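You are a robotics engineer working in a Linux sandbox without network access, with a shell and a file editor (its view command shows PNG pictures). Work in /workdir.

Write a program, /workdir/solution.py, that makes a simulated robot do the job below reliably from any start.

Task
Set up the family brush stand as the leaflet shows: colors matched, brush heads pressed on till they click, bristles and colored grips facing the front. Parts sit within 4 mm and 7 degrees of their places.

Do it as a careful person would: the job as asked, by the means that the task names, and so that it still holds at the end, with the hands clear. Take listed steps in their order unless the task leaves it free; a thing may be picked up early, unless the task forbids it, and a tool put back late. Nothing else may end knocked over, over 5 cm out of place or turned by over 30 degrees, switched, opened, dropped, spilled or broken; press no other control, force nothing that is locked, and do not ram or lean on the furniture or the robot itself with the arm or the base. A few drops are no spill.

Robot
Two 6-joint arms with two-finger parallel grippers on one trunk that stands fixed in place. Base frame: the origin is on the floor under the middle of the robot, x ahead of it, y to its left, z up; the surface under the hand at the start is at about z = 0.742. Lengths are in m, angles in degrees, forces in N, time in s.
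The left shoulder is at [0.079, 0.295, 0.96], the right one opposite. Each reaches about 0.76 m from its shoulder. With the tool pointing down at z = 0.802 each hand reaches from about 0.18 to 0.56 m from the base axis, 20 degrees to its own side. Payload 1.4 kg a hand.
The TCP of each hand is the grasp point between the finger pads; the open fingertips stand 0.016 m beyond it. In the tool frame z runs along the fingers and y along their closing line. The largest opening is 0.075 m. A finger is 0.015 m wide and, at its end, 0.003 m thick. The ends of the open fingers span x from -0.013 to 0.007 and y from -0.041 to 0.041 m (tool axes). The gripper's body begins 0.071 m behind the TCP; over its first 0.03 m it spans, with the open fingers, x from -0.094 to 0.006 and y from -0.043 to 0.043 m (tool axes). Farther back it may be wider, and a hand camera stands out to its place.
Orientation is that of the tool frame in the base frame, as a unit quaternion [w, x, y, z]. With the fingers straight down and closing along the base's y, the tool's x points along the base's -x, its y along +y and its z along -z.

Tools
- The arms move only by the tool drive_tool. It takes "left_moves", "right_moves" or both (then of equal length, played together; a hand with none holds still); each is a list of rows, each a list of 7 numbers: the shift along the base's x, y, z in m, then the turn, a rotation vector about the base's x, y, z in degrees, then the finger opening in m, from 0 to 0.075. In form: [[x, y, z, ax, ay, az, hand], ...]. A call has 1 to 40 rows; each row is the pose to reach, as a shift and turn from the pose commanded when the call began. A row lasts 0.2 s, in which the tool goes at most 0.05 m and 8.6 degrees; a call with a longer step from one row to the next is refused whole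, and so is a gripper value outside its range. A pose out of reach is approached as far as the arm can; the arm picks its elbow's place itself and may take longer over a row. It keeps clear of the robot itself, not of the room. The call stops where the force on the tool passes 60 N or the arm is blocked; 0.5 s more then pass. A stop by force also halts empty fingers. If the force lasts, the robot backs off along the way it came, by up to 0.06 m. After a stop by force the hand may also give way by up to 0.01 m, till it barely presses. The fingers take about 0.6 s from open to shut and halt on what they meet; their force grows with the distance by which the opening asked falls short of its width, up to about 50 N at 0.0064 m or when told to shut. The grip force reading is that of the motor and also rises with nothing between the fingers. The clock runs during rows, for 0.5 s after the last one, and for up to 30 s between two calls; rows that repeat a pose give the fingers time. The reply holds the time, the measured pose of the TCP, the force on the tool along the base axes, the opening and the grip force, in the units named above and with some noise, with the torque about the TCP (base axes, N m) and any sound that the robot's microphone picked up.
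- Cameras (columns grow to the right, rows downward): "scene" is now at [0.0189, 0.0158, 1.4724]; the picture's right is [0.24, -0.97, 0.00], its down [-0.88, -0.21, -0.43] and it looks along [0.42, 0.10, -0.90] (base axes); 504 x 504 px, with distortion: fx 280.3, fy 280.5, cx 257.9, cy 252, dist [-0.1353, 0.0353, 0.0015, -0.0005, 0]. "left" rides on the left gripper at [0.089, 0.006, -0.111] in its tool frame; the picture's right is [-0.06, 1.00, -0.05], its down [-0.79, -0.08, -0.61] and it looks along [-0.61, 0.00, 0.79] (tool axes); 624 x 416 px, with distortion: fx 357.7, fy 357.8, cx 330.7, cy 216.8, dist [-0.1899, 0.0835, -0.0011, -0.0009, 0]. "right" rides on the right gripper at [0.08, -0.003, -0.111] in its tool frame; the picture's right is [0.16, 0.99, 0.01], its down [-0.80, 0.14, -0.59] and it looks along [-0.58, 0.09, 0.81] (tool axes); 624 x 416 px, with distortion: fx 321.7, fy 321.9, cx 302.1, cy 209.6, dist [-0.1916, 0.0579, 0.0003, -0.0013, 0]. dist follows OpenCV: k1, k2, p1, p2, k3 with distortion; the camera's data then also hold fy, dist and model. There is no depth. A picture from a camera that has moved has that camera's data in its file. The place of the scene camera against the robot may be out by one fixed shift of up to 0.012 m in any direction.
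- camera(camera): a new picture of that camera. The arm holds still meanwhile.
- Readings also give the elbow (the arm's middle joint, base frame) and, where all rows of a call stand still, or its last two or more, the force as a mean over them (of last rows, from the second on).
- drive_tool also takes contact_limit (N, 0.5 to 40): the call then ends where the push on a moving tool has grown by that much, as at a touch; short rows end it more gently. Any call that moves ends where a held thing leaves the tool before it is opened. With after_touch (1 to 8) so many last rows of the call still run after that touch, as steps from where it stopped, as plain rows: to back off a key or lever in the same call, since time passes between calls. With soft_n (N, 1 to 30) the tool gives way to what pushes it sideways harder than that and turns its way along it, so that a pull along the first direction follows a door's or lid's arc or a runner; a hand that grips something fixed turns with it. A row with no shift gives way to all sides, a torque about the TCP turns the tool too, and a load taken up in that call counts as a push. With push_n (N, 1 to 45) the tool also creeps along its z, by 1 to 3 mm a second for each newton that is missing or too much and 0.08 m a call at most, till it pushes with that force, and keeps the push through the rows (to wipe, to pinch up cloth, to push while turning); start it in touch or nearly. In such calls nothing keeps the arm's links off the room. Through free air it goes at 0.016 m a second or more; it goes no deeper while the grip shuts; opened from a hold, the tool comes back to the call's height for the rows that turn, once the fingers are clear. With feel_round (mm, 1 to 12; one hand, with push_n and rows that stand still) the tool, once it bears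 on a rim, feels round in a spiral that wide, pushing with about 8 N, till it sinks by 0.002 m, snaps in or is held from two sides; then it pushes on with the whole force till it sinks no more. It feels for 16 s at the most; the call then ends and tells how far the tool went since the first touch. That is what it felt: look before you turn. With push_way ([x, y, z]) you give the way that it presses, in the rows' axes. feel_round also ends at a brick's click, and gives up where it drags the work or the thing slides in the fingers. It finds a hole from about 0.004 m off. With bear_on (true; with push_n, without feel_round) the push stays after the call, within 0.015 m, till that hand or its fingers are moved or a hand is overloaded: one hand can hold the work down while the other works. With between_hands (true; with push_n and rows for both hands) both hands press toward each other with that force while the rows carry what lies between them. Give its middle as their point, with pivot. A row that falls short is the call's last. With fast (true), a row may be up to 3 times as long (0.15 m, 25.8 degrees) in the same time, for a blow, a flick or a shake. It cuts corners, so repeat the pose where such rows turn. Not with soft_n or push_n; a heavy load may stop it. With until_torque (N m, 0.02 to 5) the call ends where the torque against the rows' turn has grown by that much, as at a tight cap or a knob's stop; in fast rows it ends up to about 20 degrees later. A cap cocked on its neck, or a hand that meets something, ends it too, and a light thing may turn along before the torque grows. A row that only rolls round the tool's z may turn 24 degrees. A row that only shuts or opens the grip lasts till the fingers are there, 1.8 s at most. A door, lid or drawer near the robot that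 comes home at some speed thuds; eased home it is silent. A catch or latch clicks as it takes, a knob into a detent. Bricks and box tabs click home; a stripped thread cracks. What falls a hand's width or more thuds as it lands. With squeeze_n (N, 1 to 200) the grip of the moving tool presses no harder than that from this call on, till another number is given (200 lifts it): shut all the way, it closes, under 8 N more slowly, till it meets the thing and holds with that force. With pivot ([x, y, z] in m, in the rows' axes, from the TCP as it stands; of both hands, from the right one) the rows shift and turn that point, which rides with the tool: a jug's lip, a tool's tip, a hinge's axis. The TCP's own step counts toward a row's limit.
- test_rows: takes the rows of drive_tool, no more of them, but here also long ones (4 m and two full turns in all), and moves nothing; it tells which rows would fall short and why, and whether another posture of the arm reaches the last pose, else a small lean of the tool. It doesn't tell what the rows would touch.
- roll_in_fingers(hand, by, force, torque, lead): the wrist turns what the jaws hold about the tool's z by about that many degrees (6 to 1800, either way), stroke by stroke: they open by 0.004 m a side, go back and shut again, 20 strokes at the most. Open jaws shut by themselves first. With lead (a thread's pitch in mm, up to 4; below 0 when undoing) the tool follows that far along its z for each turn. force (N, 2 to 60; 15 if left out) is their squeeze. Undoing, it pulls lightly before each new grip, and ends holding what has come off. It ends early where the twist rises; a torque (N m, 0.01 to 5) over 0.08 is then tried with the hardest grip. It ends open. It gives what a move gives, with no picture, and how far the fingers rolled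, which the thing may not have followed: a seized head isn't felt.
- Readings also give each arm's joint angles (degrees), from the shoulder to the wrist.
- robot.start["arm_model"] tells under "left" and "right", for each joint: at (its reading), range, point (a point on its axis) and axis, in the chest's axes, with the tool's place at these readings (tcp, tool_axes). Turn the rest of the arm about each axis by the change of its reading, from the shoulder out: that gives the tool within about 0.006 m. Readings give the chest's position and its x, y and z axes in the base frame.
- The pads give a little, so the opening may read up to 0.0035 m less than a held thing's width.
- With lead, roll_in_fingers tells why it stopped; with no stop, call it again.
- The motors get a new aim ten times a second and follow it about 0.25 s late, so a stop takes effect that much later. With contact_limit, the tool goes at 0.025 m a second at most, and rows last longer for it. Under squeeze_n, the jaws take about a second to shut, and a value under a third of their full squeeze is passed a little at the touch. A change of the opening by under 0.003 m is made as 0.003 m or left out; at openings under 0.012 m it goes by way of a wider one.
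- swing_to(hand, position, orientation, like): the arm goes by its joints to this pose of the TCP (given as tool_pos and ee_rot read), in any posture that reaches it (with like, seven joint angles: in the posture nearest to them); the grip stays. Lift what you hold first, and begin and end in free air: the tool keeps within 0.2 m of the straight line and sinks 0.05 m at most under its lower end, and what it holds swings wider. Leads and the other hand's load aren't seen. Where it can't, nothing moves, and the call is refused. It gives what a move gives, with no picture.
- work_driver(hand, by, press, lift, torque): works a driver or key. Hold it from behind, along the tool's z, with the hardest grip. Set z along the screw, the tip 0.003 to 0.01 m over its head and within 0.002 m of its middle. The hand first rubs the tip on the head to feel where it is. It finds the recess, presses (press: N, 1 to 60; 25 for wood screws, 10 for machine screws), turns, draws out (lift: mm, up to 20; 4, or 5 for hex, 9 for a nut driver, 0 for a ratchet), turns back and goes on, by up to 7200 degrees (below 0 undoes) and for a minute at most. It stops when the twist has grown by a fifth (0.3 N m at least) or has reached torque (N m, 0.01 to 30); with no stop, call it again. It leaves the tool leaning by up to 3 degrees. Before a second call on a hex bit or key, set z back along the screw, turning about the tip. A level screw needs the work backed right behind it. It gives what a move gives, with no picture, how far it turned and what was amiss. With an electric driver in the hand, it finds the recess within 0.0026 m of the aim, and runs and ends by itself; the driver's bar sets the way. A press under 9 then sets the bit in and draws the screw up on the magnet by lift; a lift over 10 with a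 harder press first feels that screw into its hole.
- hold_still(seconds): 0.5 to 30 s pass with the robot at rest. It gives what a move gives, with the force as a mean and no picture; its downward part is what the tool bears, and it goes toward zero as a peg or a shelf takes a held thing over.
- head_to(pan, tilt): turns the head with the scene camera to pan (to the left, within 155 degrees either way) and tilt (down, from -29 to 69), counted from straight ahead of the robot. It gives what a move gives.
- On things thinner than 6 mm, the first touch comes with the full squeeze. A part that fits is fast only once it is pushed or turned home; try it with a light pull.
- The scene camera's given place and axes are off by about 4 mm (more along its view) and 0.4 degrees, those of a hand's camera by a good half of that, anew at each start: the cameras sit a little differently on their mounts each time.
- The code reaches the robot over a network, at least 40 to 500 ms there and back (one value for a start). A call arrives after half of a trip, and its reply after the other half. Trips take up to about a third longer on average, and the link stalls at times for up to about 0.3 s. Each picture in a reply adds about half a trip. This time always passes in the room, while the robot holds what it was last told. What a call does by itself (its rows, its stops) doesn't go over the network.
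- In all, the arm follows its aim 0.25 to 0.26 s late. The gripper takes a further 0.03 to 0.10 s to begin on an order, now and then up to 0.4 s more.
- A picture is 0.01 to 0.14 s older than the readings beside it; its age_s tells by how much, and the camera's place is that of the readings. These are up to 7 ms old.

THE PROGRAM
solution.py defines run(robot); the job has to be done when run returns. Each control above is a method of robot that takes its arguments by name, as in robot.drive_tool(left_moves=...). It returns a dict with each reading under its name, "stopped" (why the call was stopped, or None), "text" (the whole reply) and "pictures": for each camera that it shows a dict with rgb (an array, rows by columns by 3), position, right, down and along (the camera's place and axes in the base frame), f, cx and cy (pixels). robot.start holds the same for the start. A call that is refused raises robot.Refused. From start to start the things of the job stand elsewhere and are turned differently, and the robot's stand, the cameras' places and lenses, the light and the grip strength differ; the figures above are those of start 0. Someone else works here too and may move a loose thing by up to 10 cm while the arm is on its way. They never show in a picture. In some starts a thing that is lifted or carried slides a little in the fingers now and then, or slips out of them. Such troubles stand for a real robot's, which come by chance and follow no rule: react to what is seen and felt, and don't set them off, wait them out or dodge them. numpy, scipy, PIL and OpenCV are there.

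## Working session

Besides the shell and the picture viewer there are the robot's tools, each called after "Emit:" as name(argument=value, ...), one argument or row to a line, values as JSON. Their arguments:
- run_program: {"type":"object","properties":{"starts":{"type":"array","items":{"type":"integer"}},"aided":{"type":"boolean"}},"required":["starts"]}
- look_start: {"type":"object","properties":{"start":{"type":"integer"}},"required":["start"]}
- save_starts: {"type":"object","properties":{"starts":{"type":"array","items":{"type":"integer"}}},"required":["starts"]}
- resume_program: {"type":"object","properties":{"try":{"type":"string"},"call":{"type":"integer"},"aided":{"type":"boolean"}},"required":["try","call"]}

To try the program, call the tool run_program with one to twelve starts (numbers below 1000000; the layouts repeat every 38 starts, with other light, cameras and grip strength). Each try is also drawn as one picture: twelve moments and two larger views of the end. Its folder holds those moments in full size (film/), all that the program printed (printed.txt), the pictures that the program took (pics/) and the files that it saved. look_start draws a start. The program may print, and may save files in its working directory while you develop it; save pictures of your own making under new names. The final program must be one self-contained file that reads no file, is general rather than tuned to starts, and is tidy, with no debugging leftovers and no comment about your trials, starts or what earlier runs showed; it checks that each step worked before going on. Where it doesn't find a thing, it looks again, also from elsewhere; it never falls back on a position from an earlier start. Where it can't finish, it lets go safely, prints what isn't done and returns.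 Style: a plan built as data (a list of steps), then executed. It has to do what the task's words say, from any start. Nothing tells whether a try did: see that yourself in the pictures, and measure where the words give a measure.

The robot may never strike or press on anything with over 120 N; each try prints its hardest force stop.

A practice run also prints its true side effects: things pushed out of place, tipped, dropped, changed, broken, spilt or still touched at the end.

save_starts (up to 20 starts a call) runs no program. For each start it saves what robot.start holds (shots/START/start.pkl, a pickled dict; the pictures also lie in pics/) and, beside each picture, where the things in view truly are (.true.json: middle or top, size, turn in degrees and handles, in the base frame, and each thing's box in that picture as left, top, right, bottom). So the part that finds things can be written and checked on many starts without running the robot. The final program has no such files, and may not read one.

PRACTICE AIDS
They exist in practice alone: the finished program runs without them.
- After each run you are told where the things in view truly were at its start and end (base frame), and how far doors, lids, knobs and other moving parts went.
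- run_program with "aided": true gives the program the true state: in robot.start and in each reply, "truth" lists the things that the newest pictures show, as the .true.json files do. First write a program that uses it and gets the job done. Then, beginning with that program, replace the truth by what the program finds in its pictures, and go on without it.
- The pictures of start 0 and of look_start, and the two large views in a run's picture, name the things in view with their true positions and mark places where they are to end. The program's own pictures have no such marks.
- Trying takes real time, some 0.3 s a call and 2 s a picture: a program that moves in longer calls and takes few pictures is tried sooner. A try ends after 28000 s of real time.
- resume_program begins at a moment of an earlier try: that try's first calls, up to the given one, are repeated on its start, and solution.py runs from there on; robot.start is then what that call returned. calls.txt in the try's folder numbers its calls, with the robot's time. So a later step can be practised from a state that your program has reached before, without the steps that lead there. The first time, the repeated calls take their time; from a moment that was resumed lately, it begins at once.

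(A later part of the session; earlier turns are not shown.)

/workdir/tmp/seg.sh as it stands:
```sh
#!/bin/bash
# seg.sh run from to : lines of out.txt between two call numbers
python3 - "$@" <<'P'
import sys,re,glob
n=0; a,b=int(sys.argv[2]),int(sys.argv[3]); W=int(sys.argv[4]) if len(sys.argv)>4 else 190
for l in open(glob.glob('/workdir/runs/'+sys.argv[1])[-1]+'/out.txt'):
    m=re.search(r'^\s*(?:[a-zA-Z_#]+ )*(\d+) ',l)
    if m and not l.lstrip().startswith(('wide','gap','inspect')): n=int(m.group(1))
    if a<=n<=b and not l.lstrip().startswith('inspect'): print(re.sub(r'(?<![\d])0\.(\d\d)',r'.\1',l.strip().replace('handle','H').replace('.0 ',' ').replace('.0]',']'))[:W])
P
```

```bash
cd /workdir; cat src/p7_world.py
```

```text
# ---------------------------------------------------------------- the world

RANKS = ('stand', 'tray', 'leaflet', 'cup', 'handle', 'floss', 'ring', 'head', 'saucer')
SCENERY = ('tray', 'leaflet')
DRIFT = [0.04, 0.04, 0, 0, 0, 0.02]
CREEP = [0.06, 0.06, 0.06, 0.08, 0.08, 0.08]
STIRRED = np.array([3, 3, 0.1, 0.1, 0.1, 4])
SLID = np.array([3, 0.15, 3, 0.3, 4, 0.3])
SLIPS = [(8, 0.2, 0), (0, 0.7, 0), (2, 0.7, 11), (2, 0.7, -11), (8, 2, 0)]
ROCKED = np.array([0.5, 0.5, 0.1, 0.3, 0.3, 4])
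MOVED_BY = 130
# How well a thing has to match to count as found, and to be followed from picture to picture.
FIND_MERIT = dict(zip(RANKS, (1.45, 1.15, 1.6, 1.7, 1.5, 1.75, 1.95, 1.65, 1.45)))
FOLLOW_MERIT, FAINT_MERIT, HELD_MERIT = 1.15, 0.95, 0.85
# A held thing looks alike in all pictures, so the errors in its distance do not average out.
HELD_VAGUENESS = np.array([1, 1, 8, 1, 1, 1])


class World:
    """The robot and what it knows of the things on the table."""

    def __init__(self, robot):
        self.robot, self.state = robot, Filter()
        self.arms = {side: Arm(robot, self.state, side) for side in SIDES}
        self.arms['left'].other, self.arms['right'].other = self.arms['right'], self.arms['left']
        self.overview = Camera(self.state, 'scene', robot.start['pictures']['scene'])
        self.table_slot = self.state.add([8], 742)
        self.things, self.fingers = [], Thing(self.state, 'fingers')
        self.fingers.put(np.eye(4), np.zeros(6))

    def add(self, kind, colour=None):
        self.things.append(Thing(self.state, kind, colour))
        return self.things[-1]

    def named(self, *names):
        return [thing for name in names for thing in self.things if name in (thing.name, thing.kind)]

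    def located(self):
        return sorted((t for t in self.things if t.located()), key=lambda t: (t.in_hand(), RANKS.index(t.kind)))

    def table(self):
        return self.state.x[self.table_slot[0]]

    def unknown_height(self, points):
        """How high the things whose places are not known may stand at these points."""
        heights = 0
        for thing in self.things:
            if not thing.located() and thing.kind not in SCENERY:
                near = thing.base is None or norm(points[..., :2] - thing.place()[:2]) < thing.radius + MOVED_BY
                foot = thing.place()[2] - self.table() if thing.seated() else TRAY_FLOOR
                heights = np.maximum(heights, near * (foot + thing.height))
        return heights

    def furnish(self, tray, kind):
        """Gives a tray its collars or pegs, on the side where the things of that kind stand."""
        if np.median([carry(inverse(tray.pose()), thing.place())[1] for thing in self.named(kind)]) < 0:
            tray.base = tray.base @ turn(2, 180)
        tray.set_shape(fittings(kind) + shape('tray', None))

    def rest(self, thing):
        """Tells the filter that the thing stands square on what is under it, if it seems to.

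        A head may stand a little higher, on the foot of a peg.
        """
        frame, spread = thing.pose(), 2 if thing.kind == 'head' else 0
        height = self.table() + spread + (self.support(frame[:3, 3]) if thing.radius < 50 else 0)
        errors = difference(shift(*frame[:2, 3], height) @ turn(2, yaw(frame)), frame)[2:5]
        if thing.radius > 50 or abs(errors[0]) < 2.5 + spread and tilt(frame) < 3:
            rows = thing.rows()[2:5] - self.state.pick(self.table_slot, np.eye(3)[:, :1])
            self.state.tell(rows, errors, [0.1 + spread, 0.1, 0.1] if thing.radius < 50 else [0.05, 0.02, 0.02])

    def shoot(self, camera):
        return self.develop(camera, self.robot.camera(camera=camera.name)['pictures'][camera.name])

    def develop(self, camera, data):
        """Prepares a picture. The first ones of the empty fingers tell how the camera sits on its hand."""
        picture, arm = camera.receive(data), camera.arm
        if arm and not arm.held and arm.gap > 18 and camera.finger_views < 4:
            fingers = self.fingers
            fingers.solids, fingers.holder = finger_edges(arm.gap), arm
            view, rows = camera.view(fingers)
            match = Match(picture, fingers.solids, view, self.state.covariance(rows), [], 1.6)
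            if match.good:
                self.absorb(picture, fingers, match)
                camera.finger_views += 1
        if arm:
            camera.block_fingers(picture)
        return picture

    def screens(self, camera, thing, frame):
        """The solids that may hide the thing from the camera if it is at frame."""
        back, result = inverse(camera.pose()), []
        sight = carry(back @ frame, [0, 0, thing.height / 2])
        for other in self.located():
            view = back @ other.pose()
            middle = carry(view, [0, 0, other.height / 2])
            aside = norm(middle - sight * np.clip(middle @ sight / (sight @ sight), 0, 1))
            if other is not thing and other.kind != 'leaflet' and aside < sum(
                    np.hypot(t.radius, t.height / 2) for t in (thing, other)):
                result += [(solid, view) for solid in other.bodies]
        if thing.kind == 'handle' and not thing.holder and upright(frame):
            result.append((HOLDER, back @ frame))
        return result

    def match(self, picture, thing):
        view, rows = picture.camera.view(thing)
        solids = thing.solids if thing.doubt() < 12 else thing.bodies
        screens = self.screens(picture.camera, thing, thing.pose())
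        least = HELD_MERIT if thing.in_hand() else FIND_MERIT[thing.kind] - 0.3
        faint = thing.kind == 'saucer' or thing.kind in ('head', 'handle') and thing.seated()
        follow = min(least, FAINT_MERIT if faint else FOLLOW_MERIT)
        return Match(picture, solids, view, self.state.covariance(rows), screens, (follow, least),
                     HELD_VAGUENESS if thing.in_hand() else 1)

    def match_widely(self, picture, thing, match, anchored):
        """Tries whether the thing, or the hand with the camera, has moved more than expected."""
        state, arm, before = self.state, picture.camera.arm, self.state.P.copy()
        scale = [1, 1, 0, 0, 0, 0.3] if thing.radius > 50 else [1, 1, 1, 1, 1, 4 if thing.kind == 'head' else 1]
        thing.loosen(ROCKED if thing.seated() else STIRRED * scale)
        if arm and not anchored:
            state.loosen(arm.slack, 3 * SLACK)
        return self.rematch(picture, thing, match, 0.25, before)

    def match_slid(self, picture, thing, match):
        """Tries whether the thing has slid or swung in the fingers."""
        size = np.clip(thing.height / 60, 0.2, 1)
        for drop, scale, swing in SLIPS[:1 if match.quality > 0.85 else None]:
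            before, base, plain = self.state.P.copy(), thing.base, match
            thing.let_slide(scale * SLID * [size, 1, size, 1, 1, 1], size * drop, swing)
            match = self.rematch(picture, thing, match, 0.33 if scale > 0.2 else 0.22, before)
            if match is plain:
                thing.base = base
        return match

    def rematch(self, picture, thing, match, gain, before):
        """Keeps the loosened filter only if it gives a match that is better by gain."""
        wider = self.match(picture, thing)
        needed = max(match.merit + (gain if match.surprise < 30 else -0.05), FOLLOW_MERIT)
        needed += wider.surprise * (1 - wider.quality) / 50
        sharp = wider.quality > 0.6 or not thing.in_hand() or thing.kind != 'head'
        if wider.good and sharp and wider.count > max(0.5 * match.count, 25) and wider.merit > needed:
            return wider
        self.state.P = before
        return match

    def absorb(self, picture, thing, match):
        """Tells the filter of a match. A tray's outline is vague, and a head's says little about its turn."""
        state, start = self.state, match.start
        trust = np.eye(6) * (0.15 if thing.kind == 'tray' and picture.camera.arm else 1)
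        if thing.kind == 'head':
            axis = np.r_[0, 0, 0, 12 * start[:3, 2]]
            trust = np.linalg.inv(np.eye(6) + match.information @ np.outer(axis, axis))
        x, P = state.x.copy(), state.P
        for _ in range(2):
            view, rows = picture.camera.view(thing)
            curved = difference(view, start) - rows @ (state.x - x)
            state.x, state.P = x, P
            state.update(rows, trust @ match.information, trust @ (match.pull - match.information @ curved))

    def take_in(self, picture, thing, match):
        """Absorbs a match and reads the marks that tell which way the thing faces.

        A held thing keeps its frame, because the hand's way has been planned for that frame.
        """
        self.absorb(picture, thing, match)
        reader = {'handle': self.read_grip, 'head': self.read_tufts, 'floss': self.read_label}.get(thing.kind)
        if reader and not thing.in_hand():
            reader(picture, thing, match)

    def study(self, picture):
        """Fits everything that the picture should show. Returns the match for each such thing."""
        matches, anchored = {}, False
        for thing in self.located():
            middle = carry(inverse(picture.camera.pose()), thing.middle())
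            if thing.kind == 'leaflet' or middle[2] < 0.3 * norm(middle) or picture.camera.arm and norm(middle) > 520:
                continue
            thing.loosen(CREEP if thing.in_hand() else DRIFT)
            match = self.match(picture, thing)
            if match.count < 14:
                continue
            if thing.in_hand():
                match = self.match_slid(picture, thing, match)
            elif (match.quality < 0.7 or not match.good) and match.share > 0.3:
                match = self.match_widely(picture, thing, match, anchored)
            if match.good:
                self.take_in(picture, thing, match)
                anchored |= thing.kind != 'tray' and match.count > 100
            clear = match.good or match.quality < 0.5 or not thing.seated()
            shown = match.share > 0.5 and match.count > 30 or match.quality < 0.33 and match.count > 120
            if clear and shown and picture.camera.arm:
                thing.seen, thing.missed = thing.seen + match.good, 0 if match.good else thing.missed + 1
            elif thing.seated() and match.good and match.quality > 0.65 and match.count > 60:
                thing.missed = 0
            matches[thing] = match
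        return matches

    def coat(self, picture, handle, view, paint, heights):
        """How much of the paint the handle shows at each angle, and how much of the handle is in sight there."""
        points = on_round(ROUND[:, None], 14.1, np.array(heights))
        eye = inverse(view)[:3, 3]
        pixels = picture.project(carry(view, points))
        shown = picture.shows(pixels) & ((unit((eye - points)[..., :2]) * unit(points[..., :2])).sum(-1) > 0.35)
        for solid, frame in self.screens(picture.camera, handle, picture.camera.pose() @ view):
            back = inverse(frame)
            shown[shown] = ~solid.hides(carry(back @ view, points[shown]), back[:3, 3])
        return (sample(paint, pixels) * shown).mean(1), shown.mean(1)

    def colour_of(self, picture, thing, view):
        """The colour of the ring or handle that is seen there, if it is clear."""
        if thing.kind == 'ring':
            pixels = picture.project(carry(view, on_round(ROUND[::8], 7.3, thing.height)))
            amounts = [sample(picture.paint(colour), pixels).sum() for colour in COLOURS]
        else:
            amounts = [max(self.coat(picture, thing, view, paint, heights)[0].sum()
                           for heights in ([BAND - 2], [BAND], [BAND + 2], GRIP_HEIGHTS))
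                       for paint in map(picture.tinted, COLOURS)]
        first, second = np.sort(amounts)[:0:-1]
        return COLOURS[np.argmax(amounts)] if first > 3 + 2 * second else None

    def read_grip(self, picture, handle, match):
        """Turns the handle's frame to where its coloured grip is, or must be since it is nowhere else."""
        paint, shown = self.coat(picture, handle, match.view, picture.grip_like(handle.colour), GRIP_HEIGHTS)
        handle.votes += paint - 0.4 * shown - 0.3 * shown * handle.votes
        fits = (np.abs(wrap(ROUND[:, None] - ROUND)) < GRIP_ANGLE) @ handle.votes
        likely = ROUND[fits > fits.max() - 0.6]
        if handle.doubt() > 7 or fits[np.abs(wrap(ROUND)) < 10].max() < fits.max() - 3:
            likely = wrap(likely - ROUND[fits.argmax()])
            steps = fits.argmax() + round(likely.mean() / ROUND[1])
            handle.votes = np.roll(handle.votes, -steps)
            handle.face(steps * ROUND[1], 5 + likely.std())
        elif paint.sum() > 8 and norm(match.view[:3, 3]) < 330:
            handle.readings += 1

    def read_bristles(self, picture, head):
        """Tries all the ways that a head may face, and keeps the one that fits best."""
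        view, rows = picture.camera.view(head)
        covariance = self.state.covariance(rows) + both(view) @ np.diag(np.square([1, 1, 1, 0, 0, 15])) @ both(view).T
        screens = self.screens(picture.camera, head, head.pose())
        match = max((Match(picture, head.solids, view @ turn(2, angle), covariance, screens, FOLLOW_MERIT)
                     for angle in range(0, 360, 30)), key=lambda match: (match.good, match.merit))
        if match.good:
            head.face(yaw(inverse(view) @ match.view), 6)
            head.loosen([0.5, 0.5, 0.5, 0, 0, 0])
            head.readings, match = 0, self.match(picture, head)
        if match.good:
            self.take_in(picture, head, match)

    def read_tufts(self, picture, head, match):
        """Measures a head's turn by the stripes that its tufts make when they are seen from above."""
        view, angle = picture.camera.view(head)[0], 0
        eye = inverse(view)[:3, 3] - BRUSH[:3, 3]
        if norm(eye) > 230 or eye[2] < 0.55 * norm(eye) or match.share < 0.6:
            return
        slopes = [cv2.Scharr(picture.smooth, -1, *order) for order in ((1, 0), (0, 1))]
        side = on_round(*grid(ROUND, [5.6], np.linspace(4.6, 8.6, 9)))
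        for _ in range(2):
            frame = view @ turn(2, angle) @ BRUSH
            points = carry(frame, side[(unit(inverse(frame)[:3, 3] - side) * unit(side * [1, 1, 0])).sum(1) > 0.45])
            pixels, angles = picture.project(points), angle + np.arange(-25, 25, 0.25)
            gradients = np.stack([sample(slope, pixels) for slope in slopes], -1)
            ways = unit(picture.project(points + (view @ turn(2, angles))[:, None, :3, 1]) - pixels)
            misfits = (np.einsum('anj,ncj->anc', ways, gradients) ** 2).sum((1, 2))
            angle = angles[misfits.argmin()]
        if picture.shows(pixels).all() and misfits.min() < 0.045 * (gradients ** 2).sum() and abs(angle) < 25:
            if (head.readings or head.seated()) and abs(angle) < 5:
                self.state.tell(head.turn_row(), [angle], [1.2])
                head.readings += 1
            else:
                head.face(angle, 1.5)
                head.readings = 1

    def read_label(self, picture, floss, match):
        """Turns the frame of a floss box that may have tumbled, so that the lettering is at its top."""
        facing = unit(inverse(match.view)[:3, 3])[0]
        if not floss.holder and abs(facing) > 0.4 and match.share > 0.95:
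            word = np.c_[(*grid([9 * np.sign(facing)], np.arange(-14, 15), np.arange(30, 36)),)]
            turns = shift(z=floss.height / 2) @ turn(0, [0, 90, 180, 270]) @ shift(z=-floss.height / 2)
            paleness = -sample(picture.hsv[1].copy(), picture.project(carry(match.view @ turns, word))).mean(1)
            if paleness.max() > paleness[0] + 0.03:
                floss.base = floss.base @ turns[paleness.argmax()]
                floss.loosen([2, 2, 2, 1, 1, 1])

    def suppose(self, picture, thing, bearer, offset):
        """Takes the thing to be at that offset from the bearer, if this fits the picture best."""
        frame, least = bearer.pose() @ offset, FIND_MERIT[thing.kind] - 0.45
        match = Match(picture, thing.solids, inverse(picture.camera.pose()) @ frame, 0.4 * np.eye(6),
                      self.screens(picture.camera, thing, frame), least)
        if match.good and not (thing.known and self.match(picture, thing).merit > match.merit + 0.1):
            thing.put(offset, [0.4] * 6)
            thing.holder = bearer
            thing.pass_to(None)

    def support(self, places):
        """How high over the table the surface is at a place, or at each of many."""
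        heights = np.zeros(np.shape(places)[:-1])
        for thing in self.located():
            if thing.kind in ('stand', 'tray'):
                over = thing.bodies[-1].distance(carry(inverse(thing.pose()), places) * [1, 1, 0] + 3 * UP) < 0
                heights = np.maximum(heights, over * (DECK if thing.kind == 'stand' else TRAY_FLOOR))
        return heights

    def guesses(self, picture, thing, centre, radius, fallen):
        """The poses of the upright or fallen thing near centre that fit the picture best, and how coarse they are."""
        eye, centre = picture.camera.pose(), np.r_[centre[:2], self.table()]
        pixel, size = norm(centre - eye[:3, 3]) / picture.focal[0], thing.radius + fallen * thing.height / 12
        blur = 1 if size < 6 * pixel else 2 if size < 20 * pixel else 4
        step, tile = 1.3 * blur * pixel, 0.2 * pixel * picture.focal[0]
        if fallen:
            posture, size, period = lying(thing), max(thing.radius, thing.height / 2), 360
        else:
            posture, period = np.eye(4), 0 if thing.kind in ('handle', 'head') else SYMMETRY.get(thing.kind, 0)
        angles = np.linspace(-90, period - 90, int(period * RAD * size / step / 1.5) + 1, endpoint=False)
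        if thing.kind == 'leaflet':
            angles = np.arange(-130, -49, 5)
        cells = np.arange(-tile / 2, tile / 2, step)
        moves = np.c_[(*grid(cells, cells, [0]),)]
        tiles, found = np.arange(-(radius // tile) - 1, radius // tile + 2) * tile, []
        for place in centre + np.c_[(*grid(tiles, tiles, [0]),)]:
            spot = carry(inverse(eye) @ pose(place) @ posture, thing.height / 2 * UP)
            if (norm(place - centre) > radius + tile / 2 or spot[2] < 60 or picture.camera.arm and norm(spot) > 500
                    or (np.abs(picture.project(spot) - picture.size / 2) > picture.size / 2 + 20).any()):
                continue
            levels = self.support(place + moves) * (thing.radius < 50)
            for angle in angles:
                frame = pose(place) @ turn(2, angle) @ posture
                view, shifts = inverse(eye) @ frame, moves + np.outer(levels, UP)
                outline = Outline(picture, thing.bodies, view, cropped=False)
                scores = outline.scores(view, np.c_[shifts @ eye[:3, :3], 0 * shifts], blur, 60)
                for _ in range(2):
                    best = shifts[scores.argmax()]
                    found.append((scores.max(), pose(best) @ frame))
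                    scores[norm(shifts - best) < 15] = -1
        found = [frame for _, frame in sorted(found, key=lambda item: -item[0])[:150] if self.has_room(thing, frame)]
        rise, lean = (10, 7) if fallen else (0.5, 0.2) if thing.base is None or thing.radius > 50 else (2, 3)
        return found[:6], [step, step, rise, lean, lean, 0.5 * period / len(angles)]

    def has_room(self, thing, frame):
        for other in self.located():
            spot = carry(inverse(other.pose()), frame[:3, 3])
            if other.kind == 'leaflet' and spot[1] > -12 and abs(spot[0]) < 330:
                return False
            alike = other.kind == thing.kind or not {thing.kind, other.kind} & {'stand', *SCENERY}
            overlaps = abs(spot[2]) < 20 and norm(spot) < 8 + 0.55 * (thing.radius + other.radius)
            if other is not thing and alike and overlaps:
                return False
        return True

    def is_decoy(self, eye, thing, match):
        """Whether the match may stem from the stand's sockets or the leaflet's drawings, which resemble the parts."""
        beyond = carry(eye, 3 * carry(match.view, match.outline.rows[:, :3]))
        for other in self.named('stand', 'leaflet'):
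            if other.known and thing.kind in HOLDS and match.quality < 0.8:
                back = inverse(other.pose())
                hidden = [solid.hides(carry(back, beyond), carry(back, eye[:3, 3])) for solid in other.bodies]
                if np.any(hidden, 0).mean() > 0.5:
                    return True
        return False

    def candidates(self, picture, thing, centre, radius, fallen):
        """Matches the thing at each of the best guesses."""
        frames, sigmas = self.guesses(picture, thing, centre, radius, fallen)
        eye = picture.camera.pose()
        for frame in frames:
            screens, view = self.screens(picture.camera, thing, frame), inverse(eye) @ frame
            axis = np.r_[0, 0, 0, view[:3, 2]] * (30 if thing.kind == 'head' else 0)
            covariance = both(eye).T @ np.diag(np.square(sigmas)) @ both(eye) + np.outer(axis, axis)
            for angle in range(0, 360, 90 if thing.kind == 'head' else 360):
                yield Match(picture, thing.bodies, view @ turn(2, angle), covariance, screens, FIND_MERIT[thing.kind])

    def find(self, picture, thing, centre, radius):
        """Looks for a thing whose place is not known. A part that has got lost may also have fallen over."""
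        eye, matches = picture.camera.pose(), list(self.candidates(picture, thing, centre, radius, False))
        if thing.base is not None and thing.height > 0.6 * thing.radius and thing.kind not in SCENERY:
            matches += self.candidates(picture, thing, centre, radius, True)
        for match in sorted(matches, key=lambda match: -match.merit - 0.15 * upright(eye @ match.view)):
            if (match.good and match.share > 0.55 and self.has_room(thing, eye @ match.view)
                    and not self.is_decoy(eye, thing, match)
                    and (not thing.colour or self.colour_of(picture, thing, match.view) == thing.colour)):
                thing.put(eye @ match.view, [25, 25, 12, 10, 10, 10])
                thing.seen = int(bool(picture.camera.arm))
                self.rest(thing)
                self.take_in(picture, thing, match)
                return match
        return None
```

```bash
cd /workdir; tmp/seg.sh '056_*t100' 285 345 200
```

```text
291 r pinkH(93,.76,.77,1) pinkring(75,.69,1.23,0) [6.5 1.3 1.2 0] [6.7 -0.4 1.5 -0.1] est[0.3 -0.5 38.7 -0.5 -0.3 -0.5] true[0 -2 39 -63.5] tilt 1,0
294 r pinkH(95,.78,.92,1) pinkring(75,.69,1.31,0) [7.2 0.9 1.1 0] [6.8 -0.3 1.5 -0.1] est[-0.1 0.1 33.6 -0.1 0.4 -1.2] true[-1 -1 34 -64.5] tilt 1,0
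296 r pinkH(109,.74,.88,1) pinkring(66,.62,1.11,0) [7.5 1.2 1.5 0] [6.6 0.6 1.5 -0.1] est[-1.7 -1.5 15.9 -0.8 1 -1.2] true[-3 -2 16 -64.5] tilt 2,1
wide pink ring 1.56,1->2.05 [-0.2 -0.3 2.5 -1.7 1.1 -0.2]
299 r pinkH(120,.77,1.00,3) pinkring(40,.85,1.20,2) [6.9 0.3 0.3 0] [6.7 0.7 1.5 -0.7] est[-0.8 -0.8 -1.2 -6.8 5.7 1] true[-1 0 0 -61.5] tilt 1,0
303 r pinkH(108,.75,.84,2) pinkring(71,.45,1.17,2) [6.2 0.8 0.4 0] [6.6 -0 1.5 -1.6] est[-0.4 0.3 -1.1 -6.7 5.3 1.3] true[0 0 0 -62.5] tilt 0,0
306 r pinkring(67,.63,1.11,4) [6.1 0.7 0.9 0]
308 r pinkH(185,.55,.93,3) [6.7 0.7 1.5 -4.7]
grasp 308 pink ring left pitch 30 z 16 q [16.9 35 72.3 47.3 92.5 20.7] doubt 4.0
312 l pinkring(91,.63,1.29,9) [6.4 1 0.6 0]
314 l pinkring(101,.64,1.34,8) [6.5 0.9 0.8 0]
316 l pinkring(108,.61,1.30,2) [6.5 0.9 0.8 0]
320 l pinkring(72,.74,1.31,7) [7.1 0.8 1.3 0]
gap 18.3 in hand [0 -0.6 0.3 -1.1 -1.4 -0.6]
322 l pinkring(79,.75,1.25,2) [6.5 0.8 2.4 0]
## 325 heard: thud
327 l pinkring!(86,.21,.10,6) [-29.3 -163.2 172.8 0]
TROUBLE 327 the pink ring is stuck on the pink H ['work_on', 'advance', 'lift']
330 l pinkring!(84,.24,.21,8) [-29.3 -163.2 172.7 0]
332 l pinkring!(63,.22,.40,5) [-29.3 -163.2 172.8 0]
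334 l pinkH!(147,.03,.02,1) pinkring!(93,.46,.40,20) [-29.4 -163.2 172.8 0]
336 l pinkH!(121,.12,.07,3) [-29.3 -163.2 172.8 0]
found 336 pink ring 2.09 [584.7 313.1 759.9] [9.4 1.1 -1.9 0]
338 l pinkH!(210,.08,.11,1) [9.5 1.2 -1.8 0]
340 l pinkH!(168,.13,.12,0) pinkring(17,.76,1.12,1) [8.9 0.9 -0.8 0]
342 l pinkH!(146,.12,.13,2) pinkring(17,.76,1.30,0) [8.9 1.2 -0.9 0]
344 l pinkH!(318,.10,.10,2) [8.9 1.1 -0.9 0]
```

```bash
cd /workdir; cat src/p8_planning.py; cat src/p3_parts.py
```

```text
# ---------------------------------------------------------------- planning

class Hold:
    """How a kind of thing is held, how deep it sits in its place and how much play it has there.

    heights maps those of the fingertips over the thing's foot to a cost. widths maps the hand's
    azimuth against the thing to the thing's width; a round thing has one width for all azimuths.
    """

    def __init__(self, heights, widths, squeeze, depth, play, bite=0, leans=(0,), room=8):
        self.heights, self.squeeze, self.bite, self.leans = heights, squeeze, bite, leans
        self.depth, self.play, self.room = depth, play, room
        self.widths = widths if isinstance(widths, dict) else dict.fromkeys(np.arange(0, 360, 7.5), widths)


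HOLDS = {'floss': Hold({24: 0, 33: 2}, {0: 44, 90: 18, 180: 44, 270: 18}, squeeze=15, depth=12, play=0.8),
         'saucer': Hold({7.3: 0}, 56, squeeze=12, depth=5, play=0.5),
         'cup': Hold({56: 0}, 55, squeeze=10, depth=12, play=2, bite=3),
         'handle': Hold({55: 0, 72: 0, 88: 0}, 28, squeeze=30, depth=18, play=0.5, bite=6),
         'ring': Hold({0.8: 0, 4.8: 10}, 18, squeeze=10, depth=30, play=0.4, leans=(0, 5, 10, 15)),
         'head': Hold({6: 0, 14: 3}, dict.fromkeys(range(0, 360, 6), 14), squeeze=25, depth=22, play=0.2, room=13)}
HOOK = Hold({4.2: 0}, 0, squeeze=10, depth=0, play=0, room=0)
PITCHES = np.arange(0, 91, 5)
# The cost of a head's grasp by the angle between its bristles and the fingers' faces. The head has ten sides:
# it may roll if it is held by two edges, and a finger turns it if it meets the bristles aslant.
ROLL_COSTS = {0: 2.5, 6: 2, 12: 0.6, 18: 0, 24: 0.6, 30: 3, 36: 14, 54: 14, 60: 6, 66: 3, 90: 2}
TRAVEL_ROOM, LIFT, HOVER = 28, 32, 14
# Balls that cover the forearm and the wrist, by the number of their joint's frame.
ARM_BALLS = {2: [(135, 0, 60, 30, 0), (190, 0, 60, 30, 0)],
             3: [(0, 0, 0, 44, 0), (50, 0, -25, 38, 0), (70, 0, -72, 44, 0)]}


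def hand_balls(arm):
    """Rows of x, y, z, radius and finger side for balls that cover the hand, with its fingers shut."""
    balls = []
    for z in (15, 8, 0, -11.6, -22, -32, -42, -55, -69):
        back, thick = (np.interp(-z, -FINGER[:, 0], FINGER[:, k]) for k in (1, 2))
        radius = thick / 2
        for x in np.linspace(FINGER_FRONT - 0.6 * radius, back + 0.6 * radius, 3 if z > 5 else 5):
            balls += [(x, side * radius, min(z, 14), radius, side) for side in (1, -1)]
    balls += [(-44 - side * x, side * 21, -72, 9, side) for x in (30, 44) for side in (1, -1)]
    balls += [(x, y, -86, 18, 0) for x in (-81, -56, -31, -6) for y in (-30, 0, 30)]
    balls += [(-44, 0, z, 33, 0) for z in (-115, -140, -166, -195)]
    lens = carry(arm.camera.local(), [0, 0, -5])
    return np.array(balls + [(*lens, 20, 0)] + [(x, lens[1], -125, 13, 0) for x in (5, 30, 55)])


def thing_balls(thing, frame):
    """Balls that cover a thing at that pose."""
    if thing.height > 3 * thing.radius:
        points, radius = np.outer(np.linspace(thing.radius / 2, thing.height - thing.radius, 12), UP), thing.radius
    else:
        points, radius = on_round(*grid(np.arange(0, 360, 30), [thing.radius], [0, thing.height])), 0
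    return np.c_[carry(frame, points), np.tile([radius, 0], (len(points), 1))]


def trunk_distance(points):
    """How far the points are from the robot's trunk and from its shoulders."""
    x, y, z = points[..., 0], np.abs(points[..., 1]), points[..., 2]
    trunk = np.maximum(np.maximum(x - 173, y - 440), z - 870)
    return np.minimum(trunk, np.maximum(np.hypot(x - 60, y - 300) - 75, z - 1030))


def clearance(world, tools, balls, gaps, ignore=None, over=None):
    """The least distance between the hand and anything else, for each of the tool's poses.

    With over, only what stands higher than that counts, and the rims of the trays.
    """
    local = balls[:, :3] + np.multiply.outer(np.multiply.outer(gaps, balls[:, 4]), [0, 0.5, 0])
    points = carry(tools, local)
    room = points[..., 2] - (0 if over else world.table() + world.unknown_height(points))
    room = np.minimum(room, trunk_distance(points))
    for thing in world.located():
        if thing is not ignore and not thing.in_hand():
            frame = thing.pose()
            near = norm(points - thing.middle()) < np.hypot(1.42 * thing.radius, thing.height / 2) + 70
            inside = carry(inverse(frame), points[near])
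            for solid in thing.bodies:
                rim = over and solid.colour == 'teal'
                if rim or not (over and upright(frame) and carry(frame @ solid.at, solid.high)[2] < over):
                    room[near] = np.minimum(room[near], solid.distance(inside, TRAY_RIM if rim else 0))
    return (room - balls[:, 3]).min(-1)


def arm_clearance(world, arm, tools, balls, gaps, ignore=None):
    """Like clearance, for the hand together with its wrist and forearm."""
    frames = links(arm.side, arm.solve(tools))
    rooms = [clearance(world, arm.floor() @ frames[k], np.array(covers), 0) for k, covers in ARM_BALLS.items()]
    return np.minimum(clearance(world, tools, balls, gaps, ignore), np.min(rooms, 0))


def viewpoint(world, arm, target, distance, azimuth, pitch):
    """The free pose of the tool that comes nearest to that view of the target, and how far it falls short."""
    farther, aside, steeper, roll = grid([0, -40, 20, 45, 80, 130, 200], np.arange(-180, 180, 12),
                                         np.arange(0, 71, 10) - pitch, [0, 50, -50, 100, -100])
    sight = arm.camera.local() @ turn(0, 12.4)
    axes = aim(azimuth + aside, pitch + steeper) @ pose(axes=sight[:3, :3])
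    tools = pose(target) @ axes @ turn(2, roll) @ shift(z=-distance - farther) @ inverse(sight)
    shortfall = (farther / 50) ** 2 + (aside / 30) ** 2 + (steeper / 20) ** 2 + np.abs(roll) / 30
    reached = np.nonzero(joint_margin(arm.solve(tools)) > 3)[0]
    for batch in np.array_split(reached[shortfall[reached].argsort()], 8):
        free = batch[arm_clearance(world, arm, tools[batch], hand_balls(arm), 75) > 22] if len(batch) else ()
        if len(free):
            return shortfall[free[0]], tools[free[0]]
    return np.inf, None


def route(world, arm, goal):
    """Joint angles to pass through on the way to goal, so that the hand keeps away from everything."""
    balls = np.vstack([hand_balls(arm)] + ([thing_balls(arm.held, arm.held.local())] if arm.held else []))
    ends = arm.poses([arm.q, goal])
    end_rooms = arm_clearance(world, arm, ends, balls, arm.gap)

    def cost(a, b):
        length = norm(np.subtract(b, a) * [9, 9, 6, 4, 3, 2])
        tools = arm.poses(np.linspace(a, b, int(length / 18) + 3))
        from_ends = norm(norm((tools[:, None] - ends) * [70, 70, 70, 1]))
        wanted = np.minimum((end_rooms - 2 + 0.2 * from_ends).min(1), TRAVEL_ROOM)
        lack = wanted - arm_clearance(world, arm, tools, balls, arm.gap)
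        return length + 40 + 20 * max(lack.max(), 0) ** 2, length

    direct, length = cost(arm.q, goal)
    if direct < length + 100:
        return [goal]
    vias = []
    for tool in (ends[0], ends[1], arm.poses((arm.q + goal) / 2)):
        outward = unit((tool[:3, 3] - shoulder(arm.side)) * [1, 1, 0])
        for up, back, lean in zip(*grid([20, 70, 130, 200], [0, 70, 160], [0, 25])):
            q = arm.solve(nudge(tool, np.r_[up * UP - back * outward, lean * np.cross(outward, UP)]))
            if joint_margin(q) > 1:
                vias.append(q)
    leaving, arriving = ([cost(end, via)[0] for via in vias] for end in (arm.q, goal))
    choices = [(direct, [goal])] + [(a + b, [via, goal]) for a, b, via in zip(leaving, arriving, vias)]
    if min(total for total, _ in choices) > length + 500:
        heights = links(arm.side, vias)[-1][:, 2, 3] if vias else 0
        firsts, seconds = (np.argsort(costs - 3 * heights)[:7] for costs in (leaving, arriving))
        choices += [(leaving[i] + cost(vias[i], vias[j])[0] + arriving[j], [vias[i], vias[j], goal])
                    for i in firsts for j in seconds]
    total, path = min(choices, key=lambda choice: choice[0])
    if total > length + 7000:
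        raise Trouble('there is no free way for the hand')
    return path


class Grasps:
    """All the ways for an arm to hold a thing at a given pose, with a cost for each.

    The arrays run over azimuth (against the thing), pitch and height. With reverse, the hand
    comes from the thing's foot.
    """

    def __init__(self, world, arm, thing, frame, lift, reverse=False, hold=None):
        hold = hold or HOLDS[thing.kind]
        self.arm, self.thing, self.azimuths = arm, thing, np.array(list(hold.widths))
        azimuth, pitch, height = np.meshgrid(self.azimuths, PITCHES, list(hold.heights), indexing='ij')
        self.widths = np.array(list(hold.widths.values()))[:, None, None] + 0 * pitch
        self.openings = np.minimum(self.widths + 2 * hold.room, 75)
        self.grasps = (turn(2, azimuth) @ shift(hold.bite * np.sin(pitch * RAD), 0, height + 8 * reverse)
                       @ turn(0, 180 * reverse) @ aim(0, pitch)
                       @ shift(-np.interp(pitch, [0, 45], [1.4, 6.4]), 0, -FINGER[0, 0]))
        self.backs = np.minimum((thing.radius + 22) / np.sin(np.maximum(pitch, 1) * RAD),
                                (thing.height - height + max(hold.depth, 22)) / np.cos(pitch * RAD))
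        tools = frame @ self.grasps
        stations = np.array([tools @ shift(z=-part * self.backs) for part in (0, 0.5, 1)] + [shift(z=lift) @ tools])
        angles = arm.solve(stations)
        self.costs = np.full(pitch.shape, np.inf)
        chosen = (joint_margin(angles).min(0) > 1.5) & (np.abs(tools[..., 2, 1]) < 0.3) & (tools[..., 2, 2] < 0.05)
        if chosen.any():
            self.costs[chosen] = (self.tightness(world, frame, stations[:, chosen], chosen)
                                  + self.awkwardness(angles[:, chosen]) + self.blindness(world, frame, tools[chosen]))
        self.costs += list(hold.heights.values()) + ((pitch - 20) / 50) ** 2
        if thing.kind == 'head':    # the fingers hide a head that lies in line with them
            self.costs += np.interp(pitch, [0, 20], [2.5, 0])
        if not upright(frame):      # both fingertips have to stay over the table
            self.costs += (tools[..., 2, 1] * self.openings / 2) ** 2
        self.rolling = (thing.kind == 'head') * np.interp(np.abs(wrap(azimuth + 90, 180)), *zip(*ROLL_COSTS.items()))
        for failure in thing.failures:
            self.costs += 6 * (norm(norm(tools[..., :3, :3] - failure[:3, :3])) < 0.45)

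    def tightness(self, world, frame, stations, chosen):
        """The cost of coming near other things, or of pinching one of them too."""
        thing, balls, gaps = self.thing, hand_balls(self.arm), self.openings[chosen]
        tips, body = (balls[:, 2] > -5) & (balls[:, 4] != 0), balls[balls[:, 4] == 0]
        roots = balls[~tips & (balls[:, 4] != 0)]
        floor = frame[2, 3] if upright(frame) else world.table() + world.support(frame[:3, 3])
        rooms = [arm_clearance(world, self.arm, station, balls[~tips], gaps, thing) for station in stations]
        rooms += [clearance(world, stations[0], balls[tips], gaps - less, thing, floor + 5.5) + less / 8
                  for less in np.outer([0, 0.5, 1], gaps - self.widths[chosen])]
        rooms += [2.5 * (clearance(world, stations[0], roots, self.widths[chosen], thing, floor + 5.5) - 1.5)]
        rooms += [(solid.distance(carry(self.grasps[chosen], body[:, :3])) - body[:, 3]).min(1) + 3
                  for solid in thing.bodies]
        room = np.min(rooms, 0)
        return np.where(room > 0.5, 60 / np.clip(room, 0.5, 16) ** 1.5, np.inf)

    @staticmethod
    def awkwardness(angles):
        """The cost of joints near their ends, of a stretched arm and of a bent wrist."""
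        stretch, bend = np.maximum(65 - angles[..., 2].min(0), 0) / 15, (angles[0, :, 4] - 90) / 55
        return 6 / joint_margin(angles).min(0) + stretch ** 2 + bend ** 2 + bend ** 4 + (angles[0, :, 5] / 90) ** 2

    def blindness(self, world, frame, tools):
        """The cost of holding the thing so that the camera does not see it, or what is under it."""
        camera = self.arm.camera
        below = carry(inverse(tools @ camera.local()) @ frame, [-HOLDS[self.thing.kind].depth * UP])[:, 0]
        sight = np.linspace([*camera.local()[:3, 3], 0, 0], [0, 0, FINGER[0, 0], 0, 0], 10)[2:-2]
        hidden = 1 - clearance(world, tools, sight, 0, self.thing, frame[2, 3] + 20) / 10
        return 5 * np.clip((-below[:, 1] / below[:, 2] - camera.scope) / 0.2, 0, 1) + 6 * np.clip(hidden, 0, 1)

    def best(self, costs):
        return self.pick(np.unravel_index(costs.argmin(), costs.shape))

    def pick(self, index):
        return Grasp(self.arm, self.grasps[index], self.widths[index], self.backs[index], self.openings[index])


class Grasp:
    """The tool's pose in the thing's frame, the thing's width, and the length and opening of the approach."""

    def __init__(self, arm, tool, width, back, opening):
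        self.arm, self.tool, self.width, self.back, self.opening = arm, tool, width, back, opening


class Transfers:
    """The best ways to carry a thing between two poses, one for each turn that it may be left with."""

    def __init__(self, thing, here, there):
        self.here, self.turns = here, here.azimuths
        self.costs, self.picks = np.full(len(self.turns), np.inf), {}
        for k in np.nonzero(here.widths[:, 0, 0] == here.widths[0, 0, 0])[0]:
            arrival = np.roll(there.costs + there.rolling, -k, 0)
            for lean in HOLDS[thing.kind].leans:
                skip = lean // PITCHES[1]
                costs = here.costs[:, :len(PITCHES) - skip] + arrival[:, skip:] + 0.9 * lean
                if costs.min() < self.costs[k]:
                    self.costs[k], self.picks[k] = costs.min(), (np.unravel_index(costs.argmin(), costs.shape), lean)

    def pick(self, k):
        """The grasp, and the thing's pose against its goal at the end."""
        index, lean = self.picks[k]
        azimuth = self.turns[index[0]]
        return self.here.pick(index), turn(2, azimuth + self.turns[k]) @ turn(1, -lean) @ turn(2, -azimuth)


def turning_cost(thing, angles):
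    left = np.abs(wrap(angles, SYMMETRY[thing.kind])) if thing.kind in SYMMETRY else 0 * angles
    return np.where(left > 1, np.inf if thing.kind == 'floss' else 3.5 + left / 25, 0)


def inland(world, points):
    """How far each point lies inside the area that the trays and the stand span, where the table is sure to be."""
    corners = [carry(thing.pose(), thing.bodies[-1].high * np.c_[(*grid([1, -1], [1, -1], [0]),)])[:, :2]
               for thing in world.located() if thing.kind in ('tray', 'stand')]
    hull = cv2.convexHull(np.vstack(corners).astype(np.float32))
    return np.array([cv2.pointPolygonTest(hull, (x, y), True) for x, y, _ in points])


def free_spots(world, thing):
    """Level places with room for the thing; the roomiest come first."""
    others, spots = [other for other in world.located() if other is not thing], []
    places = np.c_[(*grid(np.arange(200, 650, 15), np.arange(-500, 500, 15), [world.table()]),)]
    for place in places[inland(world, places) > thing.radius + 10]:
        levels = world.support(place + on_round(np.arange(0, 360, 60), thing.radius + 20, 0))
        if not np.ptp(levels) and levels[0] < DECK:
            spot = place + levels[0] * UP
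            room = min(solid.distance(carry(inverse(other.pose()), spot + 10 * UP)) for other in others
                       for solid in other.bodies[:-1 if other.kind == 'tray' else None])
            spots += [(room, spot)] * int(room > thing.radius + 20)
    apart = []
    for _, spot in sorted(spots, key=lambda item: -item[0]):
        if all(norm(spot - other) > 65 for other in apart):
            apart.append(spot)
    return apart


def standing_poses(world, thing):
    return [pose(place) @ turn(2, angle) for place in free_spots(world, thing)
            for angle in range(0, 180, 20 if thing.kind == 'floss' else 180)]


def lying_poses(world, thing):
    """Free poses to lay a fallen thing down in, so that it can be taken from another side."""
    poses, balls = [], thing_balls(thing, np.eye(4))
    for place in [] if upright(thing.pose()) else free_spots(world, thing):
        for frame in pose(place) @ turn(2, np.arange(0, 360, 45)) @ lying(thing):
            points = carry(frame, balls[:, :3])
            if (not np.ptp(world.support(points)) and inland(world, points).min() > 15
                    and clearance(world, frame, balls, 0, thing, place[2] + 5.5) > 8):
                poses.append(frame)
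    return poses[::len(poses) // 60 + 1]


class Stop:
    """A pose of a thing on its way. onward is the cost of the rest of the way, for each turn that it may have there."""

    def __init__(self, world, thing, frame, lift=LIFT):
        self.thing, self.frame, self.onward = thing, frame, np.inf
        self.grasps = {(arm, reverse): Grasps(world, arm, thing, frame, lift, reverse)
                       for arm in world.arms.values() for reverse in {False, not upright(frame)}}

    def ways(self, stops):
        """For each stop and way to hold the thing: the costs by its turn here and the added turn, and the transfers."""
        for stop in stops:
            for key in self.grasps.keys() & stop.grasps.keys():
                if max(self.grasps[key].costs.min(), stop.grasps[key].costs.min(), np.min(stop.onward)) < np.inf:
                    transfers = Transfers(self.thing, self.grasps[key], stop.grasps[key])
                    turns = np.arange(len(transfers.turns))
                    yield transfers.costs + stop.onward.take(turns[:, None] + turns, mode='wrap'), transfers, stop


def plan_carry(world, thing, goal):
    """How to carry the thing toward goal: the grasp, the ending, and the spot to set it down at first, if any."""
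    start, end = Stop(world, thing, thing.pose()), Stop(world, thing, goal, HOLDS[thing.kind].depth + HOVER)
    end.onward = turning_cost(thing, np.array(list(HOLDS[thing.kind].widths)))
    # A head has to stand somewhere first, to be turned the right way.
    stops = [end] if upright(start.frame) or thing.kind != 'head' else []
    options = list(start.ways(stops))
    for poses, following in ((standing_poses, [end]), (lying_poses, stops)):
        if min((costs[0].min() for costs, _, _ in options), default=np.inf) > (16 if poses is standing_poses else 45):
            added = [Stop(world, thing, frame) for frame in poses(world, thing)]
            for stop in added:
                for costs, _, _ in stop.ways(following):
                    stop.onward = np.minimum(stop.onward, costs.min(1) + 5)
            stops += added
            options += start.ways(added)
    costs, transfers, stop = min(options, key=lambda option: option[0][0].min(), default=([[np.inf]], None, None))
    if np.min(costs[0]) == np.inf:
        raise Trouble(f'neither hand can bring the {thing.name} to its place')
    return *transfers.pick(costs[0].argmin()), None if stop is end else stop.frame


def plan_stroke(world, thing, angle):
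    """The best grasp to turn a thing in its place toward angle, and how far it can turn it."""
    way, best = int(np.sign(angle)), (0, None, 0)
    for arm in world.arms.values():
        grasps = Grasps(world, arm, thing, thing.pose(), 3)
        costs, step = grasps.costs, grasps.azimuths[1]
        for count in range(1, int(abs(angle) / step) + 2):
            costs = np.maximum(costs, np.roll(grasps.costs, -way * count, 0))
            amount = min(count * step, abs(angle))
            worth = 1 / np.ceil(abs(angle) / amount) / ((costs + grasps.rolling).min() + 4)
            if worth > best[0]:
                best = (worth, grasps.best(costs + grasps.rolling), way * amount)
    if not best[1]:
        raise Trouble(f'neither hand can turn the {thing.name}')
    return best[1:]


def plan_draw(world, ring):
    """For a ring that is too hemmed in to be gripped: how to hook it, and the shift that frees it."""
    start, middle = ring.pose(), np.array([[0, 0, ring.height / 2, ring.radius, 0]])
    arm = min(world.arms.values(), key=lambda arm: norm(ring.place() - shoulder(arm.side)))
    options = [(min(Grasps(world, either, ring, start, LIFT).costs.min() for either in (arm, arm.other)), None, None)]
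    if options[0][0] > 12:
        hooks = Grasps(world, arm, ring, start, LIFT, hold=HOOK)
        for way in on_round(*grid(np.arange(0, 360, 15), [14, 28], [0])):
            frames = shift(*np.linspace(0, way, 6).T) @ start
            rooms = clearance(world, frames, middle, 0, ring, start[2, 3] + 3)
            if rooms.min() > min(rooms[0] - 0.5, 3):
                costs = np.maximum(hooks.costs, Grasps(world, arm, ring, frames[-1], LIFT, hold=HOOK).costs)
                costs += ((PITCHES[:, None] - 40) / 4) ** 2
                grip = Grasps(world, arm, ring, frames[-1], LIFT).costs.min()
                options.append((5 + costs.min() / 3 + norm(way) / 30 + grip, hooks.best(costs), way))
    return min(options, key=lambda option: option[0])[1:]

# ---------------------------------------------------------------- the parts

COLOURS = ('pink', 'blue', 'green')
DECK = 24
SOCKETS = dict(zip(COLOURS, (-112, -60, -8)))
SLOT, CIRCLE = 40, 104
TRAY_FLOOR, TRAY_RIM = 4, 3.5
HANDLE_SIDE = [(14.1, 0), (14.1, 103), (13.3, 120), (12.6, 128), (9.5, 138)]
SHOULDER, COLLAR, SHAFT_TIP = 138, 146, 168
GRIP_ANGLE, GRIP_HEIGHTS, BAND = 62.3, [38, 48, 58, 68, 78, 88, 112], 22.5
ROUND = np.arange(0, 360, 4)
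SYMMETRY = {'stand': 360, 'leaflet': 360, 'tray': 180, 'floss': 180, 'head': 360, 'handle': 360}
SAUCER_FLOOR = 3.7
HOLDER = Solid([(13, -2), (17.6, -2), (17.6, 13), (13, 13)])
BRUSH = shift(z=67) @ turn(0, 90)


def shape(kind, colour):
    """The solids of a thing. Its origin is the middle of its foot, and its front faces -y."""
    if kind == 'stand':
        return [Solid([(14.7, 0), (18.3, 0), (18.3, 18), (16.7, 18), (14.7, 15)], c, at=shift(x, 0, DECK),
                      creases=(0, 1), hidden=(3, 4)) for c, x in SOCKETS.items()] + [
            rod((0.2, 0), (0.2, 11.8), colour='grey', core=(12.3, 25.3), at=shift(SLOT, 0, DECK)),
            Solid([(28.6, 0), (32.1, 0), (32.1, 4.7), (30, 4.7), (28.6, 3.2)], at=shift(CIRCLE, 0, DECK)),
            rod((0.1, 0), (4.6, 1.9), (6.5, 6.4), (6.5, 19), (5, 22.5), (1.5, DECK), colour='white',
                core=(138.5, 38.5))]
    if kind == 'tray':
        return [Solid([(0, 0), (8.3, 0), (11, 8.8), (10, 10), (8.3, 10), (6, TRAY_FLOOR), (0, TRAY_FLOOR)], 'teal',
                      core=(89, 99))]
    if kind == 'leaflet':
        return [rod((0.5, -3), (0.5, 0), colour='white', core=(209.5, 148), at=turn(0, 63) @ shift(y=148.5))]
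    if kind == 'handle':
        arc, button = np.linspace(-GRIP_ANGLE, GRIP_ANGLE, 15), carry(turn(0, 90), on_round(ROUND, 1, 0))
        return [rod(*HANDLE_SIDE, colour='white+' + colour, creases=(5,)),
                rod((4.4, SHOULDER), (4.4, COLLAR), hidden=(1,)),
                rod((1.8, COLLAR), (1.8, 165.5), (0.75, SHAFT_TIP), hidden=(1,)),
                Border(4.9 * button + [0, -14.1, 97.5], -button, colour, (0, -0.2, 0)),
                Border(on_round(arc, 13, 123.9), UP, colour, on_round(arc, 1, 0)),
                Border(on_round(arc, 14.1, 29.7), -UP, colour, on_round(arc, 1, 0)),
                Border(on_round(ROUND, 14.1, BAND + 2.5), UP, colour, on_round(ROUND, 1, 0)),
                Border(on_round(ROUND, 14.1, BAND - 2.8), -UP, colour, on_round(ROUND, 1, 0))] + [
            Border(on_round(side * GRIP_ANGLE, [14.1, 14.1, 13.2], [32, 103, 122]),
                   on_round(side * (GRIP_ANGLE + 90), 1, 0), colour, on_round(side * GRIP_ANGLE, 1, 0))
            for side in (-1, 1)]
    if kind == 'head':
        return [rod((7, 0), (7, 24), (3.65, 36), (3, 67), colour='white'),
                rod((5, -2.7), (6.5, -0.7), (6.5, 3.2), colour='white', at=BRUSH),
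                rod((6, 3.2), (6, 10), at=BRUSH, hidden=(1,))]
    if kind == 'ring':
        return [Solid([(4.9, 0), (9.2, 0), (9.2, 8.2), (5.7, 8.2)], colour, creases=(2, 3), hidden=(0,))]
    if kind == 'saucer':
        return [Solid([(0, 0), (27.7, 0), (27.9, 14), (26.35, 14), (24, 3), (0, 3)], 'grey', creases=(2, 3))]
    if kind == 'cup':
        return [Solid([(0, 0), (22.05, 0), (27.3, 79.6), (25.1, 79.6), (20, 3), (0, 3)], 'yellow')]
    return [rod((0.3, 0), (2.7, 2.4), (2.7, 43.6), (0.3, 46), colour='orange', core=(6.3, 19.3))]


def lying(thing):
    """The pose of a part that has fallen over, against the point under its middle."""
    height, lean = {'floss': (9, 90), 'cup': (25, 86), 'head': (7, 90)}.get(thing.kind, (thing.radius, 90))
    return shift(z=height) @ turn(1, lean) @ shift(z=-thing.height / 2)


def fittings(kind):
    """The collars or pegs on the tray that brings the handles or heads."""
    places = [shift(x, 65, TRAY_FLOOR) for x in (-60, 0, 60)]
    if kind == 'handle':
        return [Solid([(14.8, 0), (17.6, 0), (17.6, 12), (14.8, 12)], at=at) for at in places]
    return [rod(*side, at=at) for at in places for side in (((6, 0), (6, 4)), ((1.8, 4), (1.8, 20)))]


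# One finger in the tool frame, for a shut gripper: rows of z, back x and thickness. Its front is flat.
FINGER = np.array([(15, -4.2, 2.8), (-11.6, -28.3, 7.6), (-49, -62, 22), (-69, -70, 23)])
FINGER_FRONT, PADS = 6.9, 8 * UP


def finger_edges(gap):
    """The edges of both fingers that the hand's camera sees against the background."""
    outer = [(FINGER_FRONT, 2.83, 15), (FINGER_FRONT, 7.62, -11.6), (7.6, 17.4, -37.6)]
    inner = [(-4.2, -0.3, 15), (-28.3, 0.6, -11.6)]
    tip = [(FINGER_FRONT, 0.5, 15), (FINGER_FRONT, 2.2, 15)]
    return [Border((np.array(points) + [0, gap / 2, 0]) * [1, side, 1], np.multiply(outward, [1, side, 1]), 'dark')
            for points, outward in ((outer, (0, 1, 0)), (inner, (0, -1, 0)), (tip, UP)) for side in (1, -1)]
```

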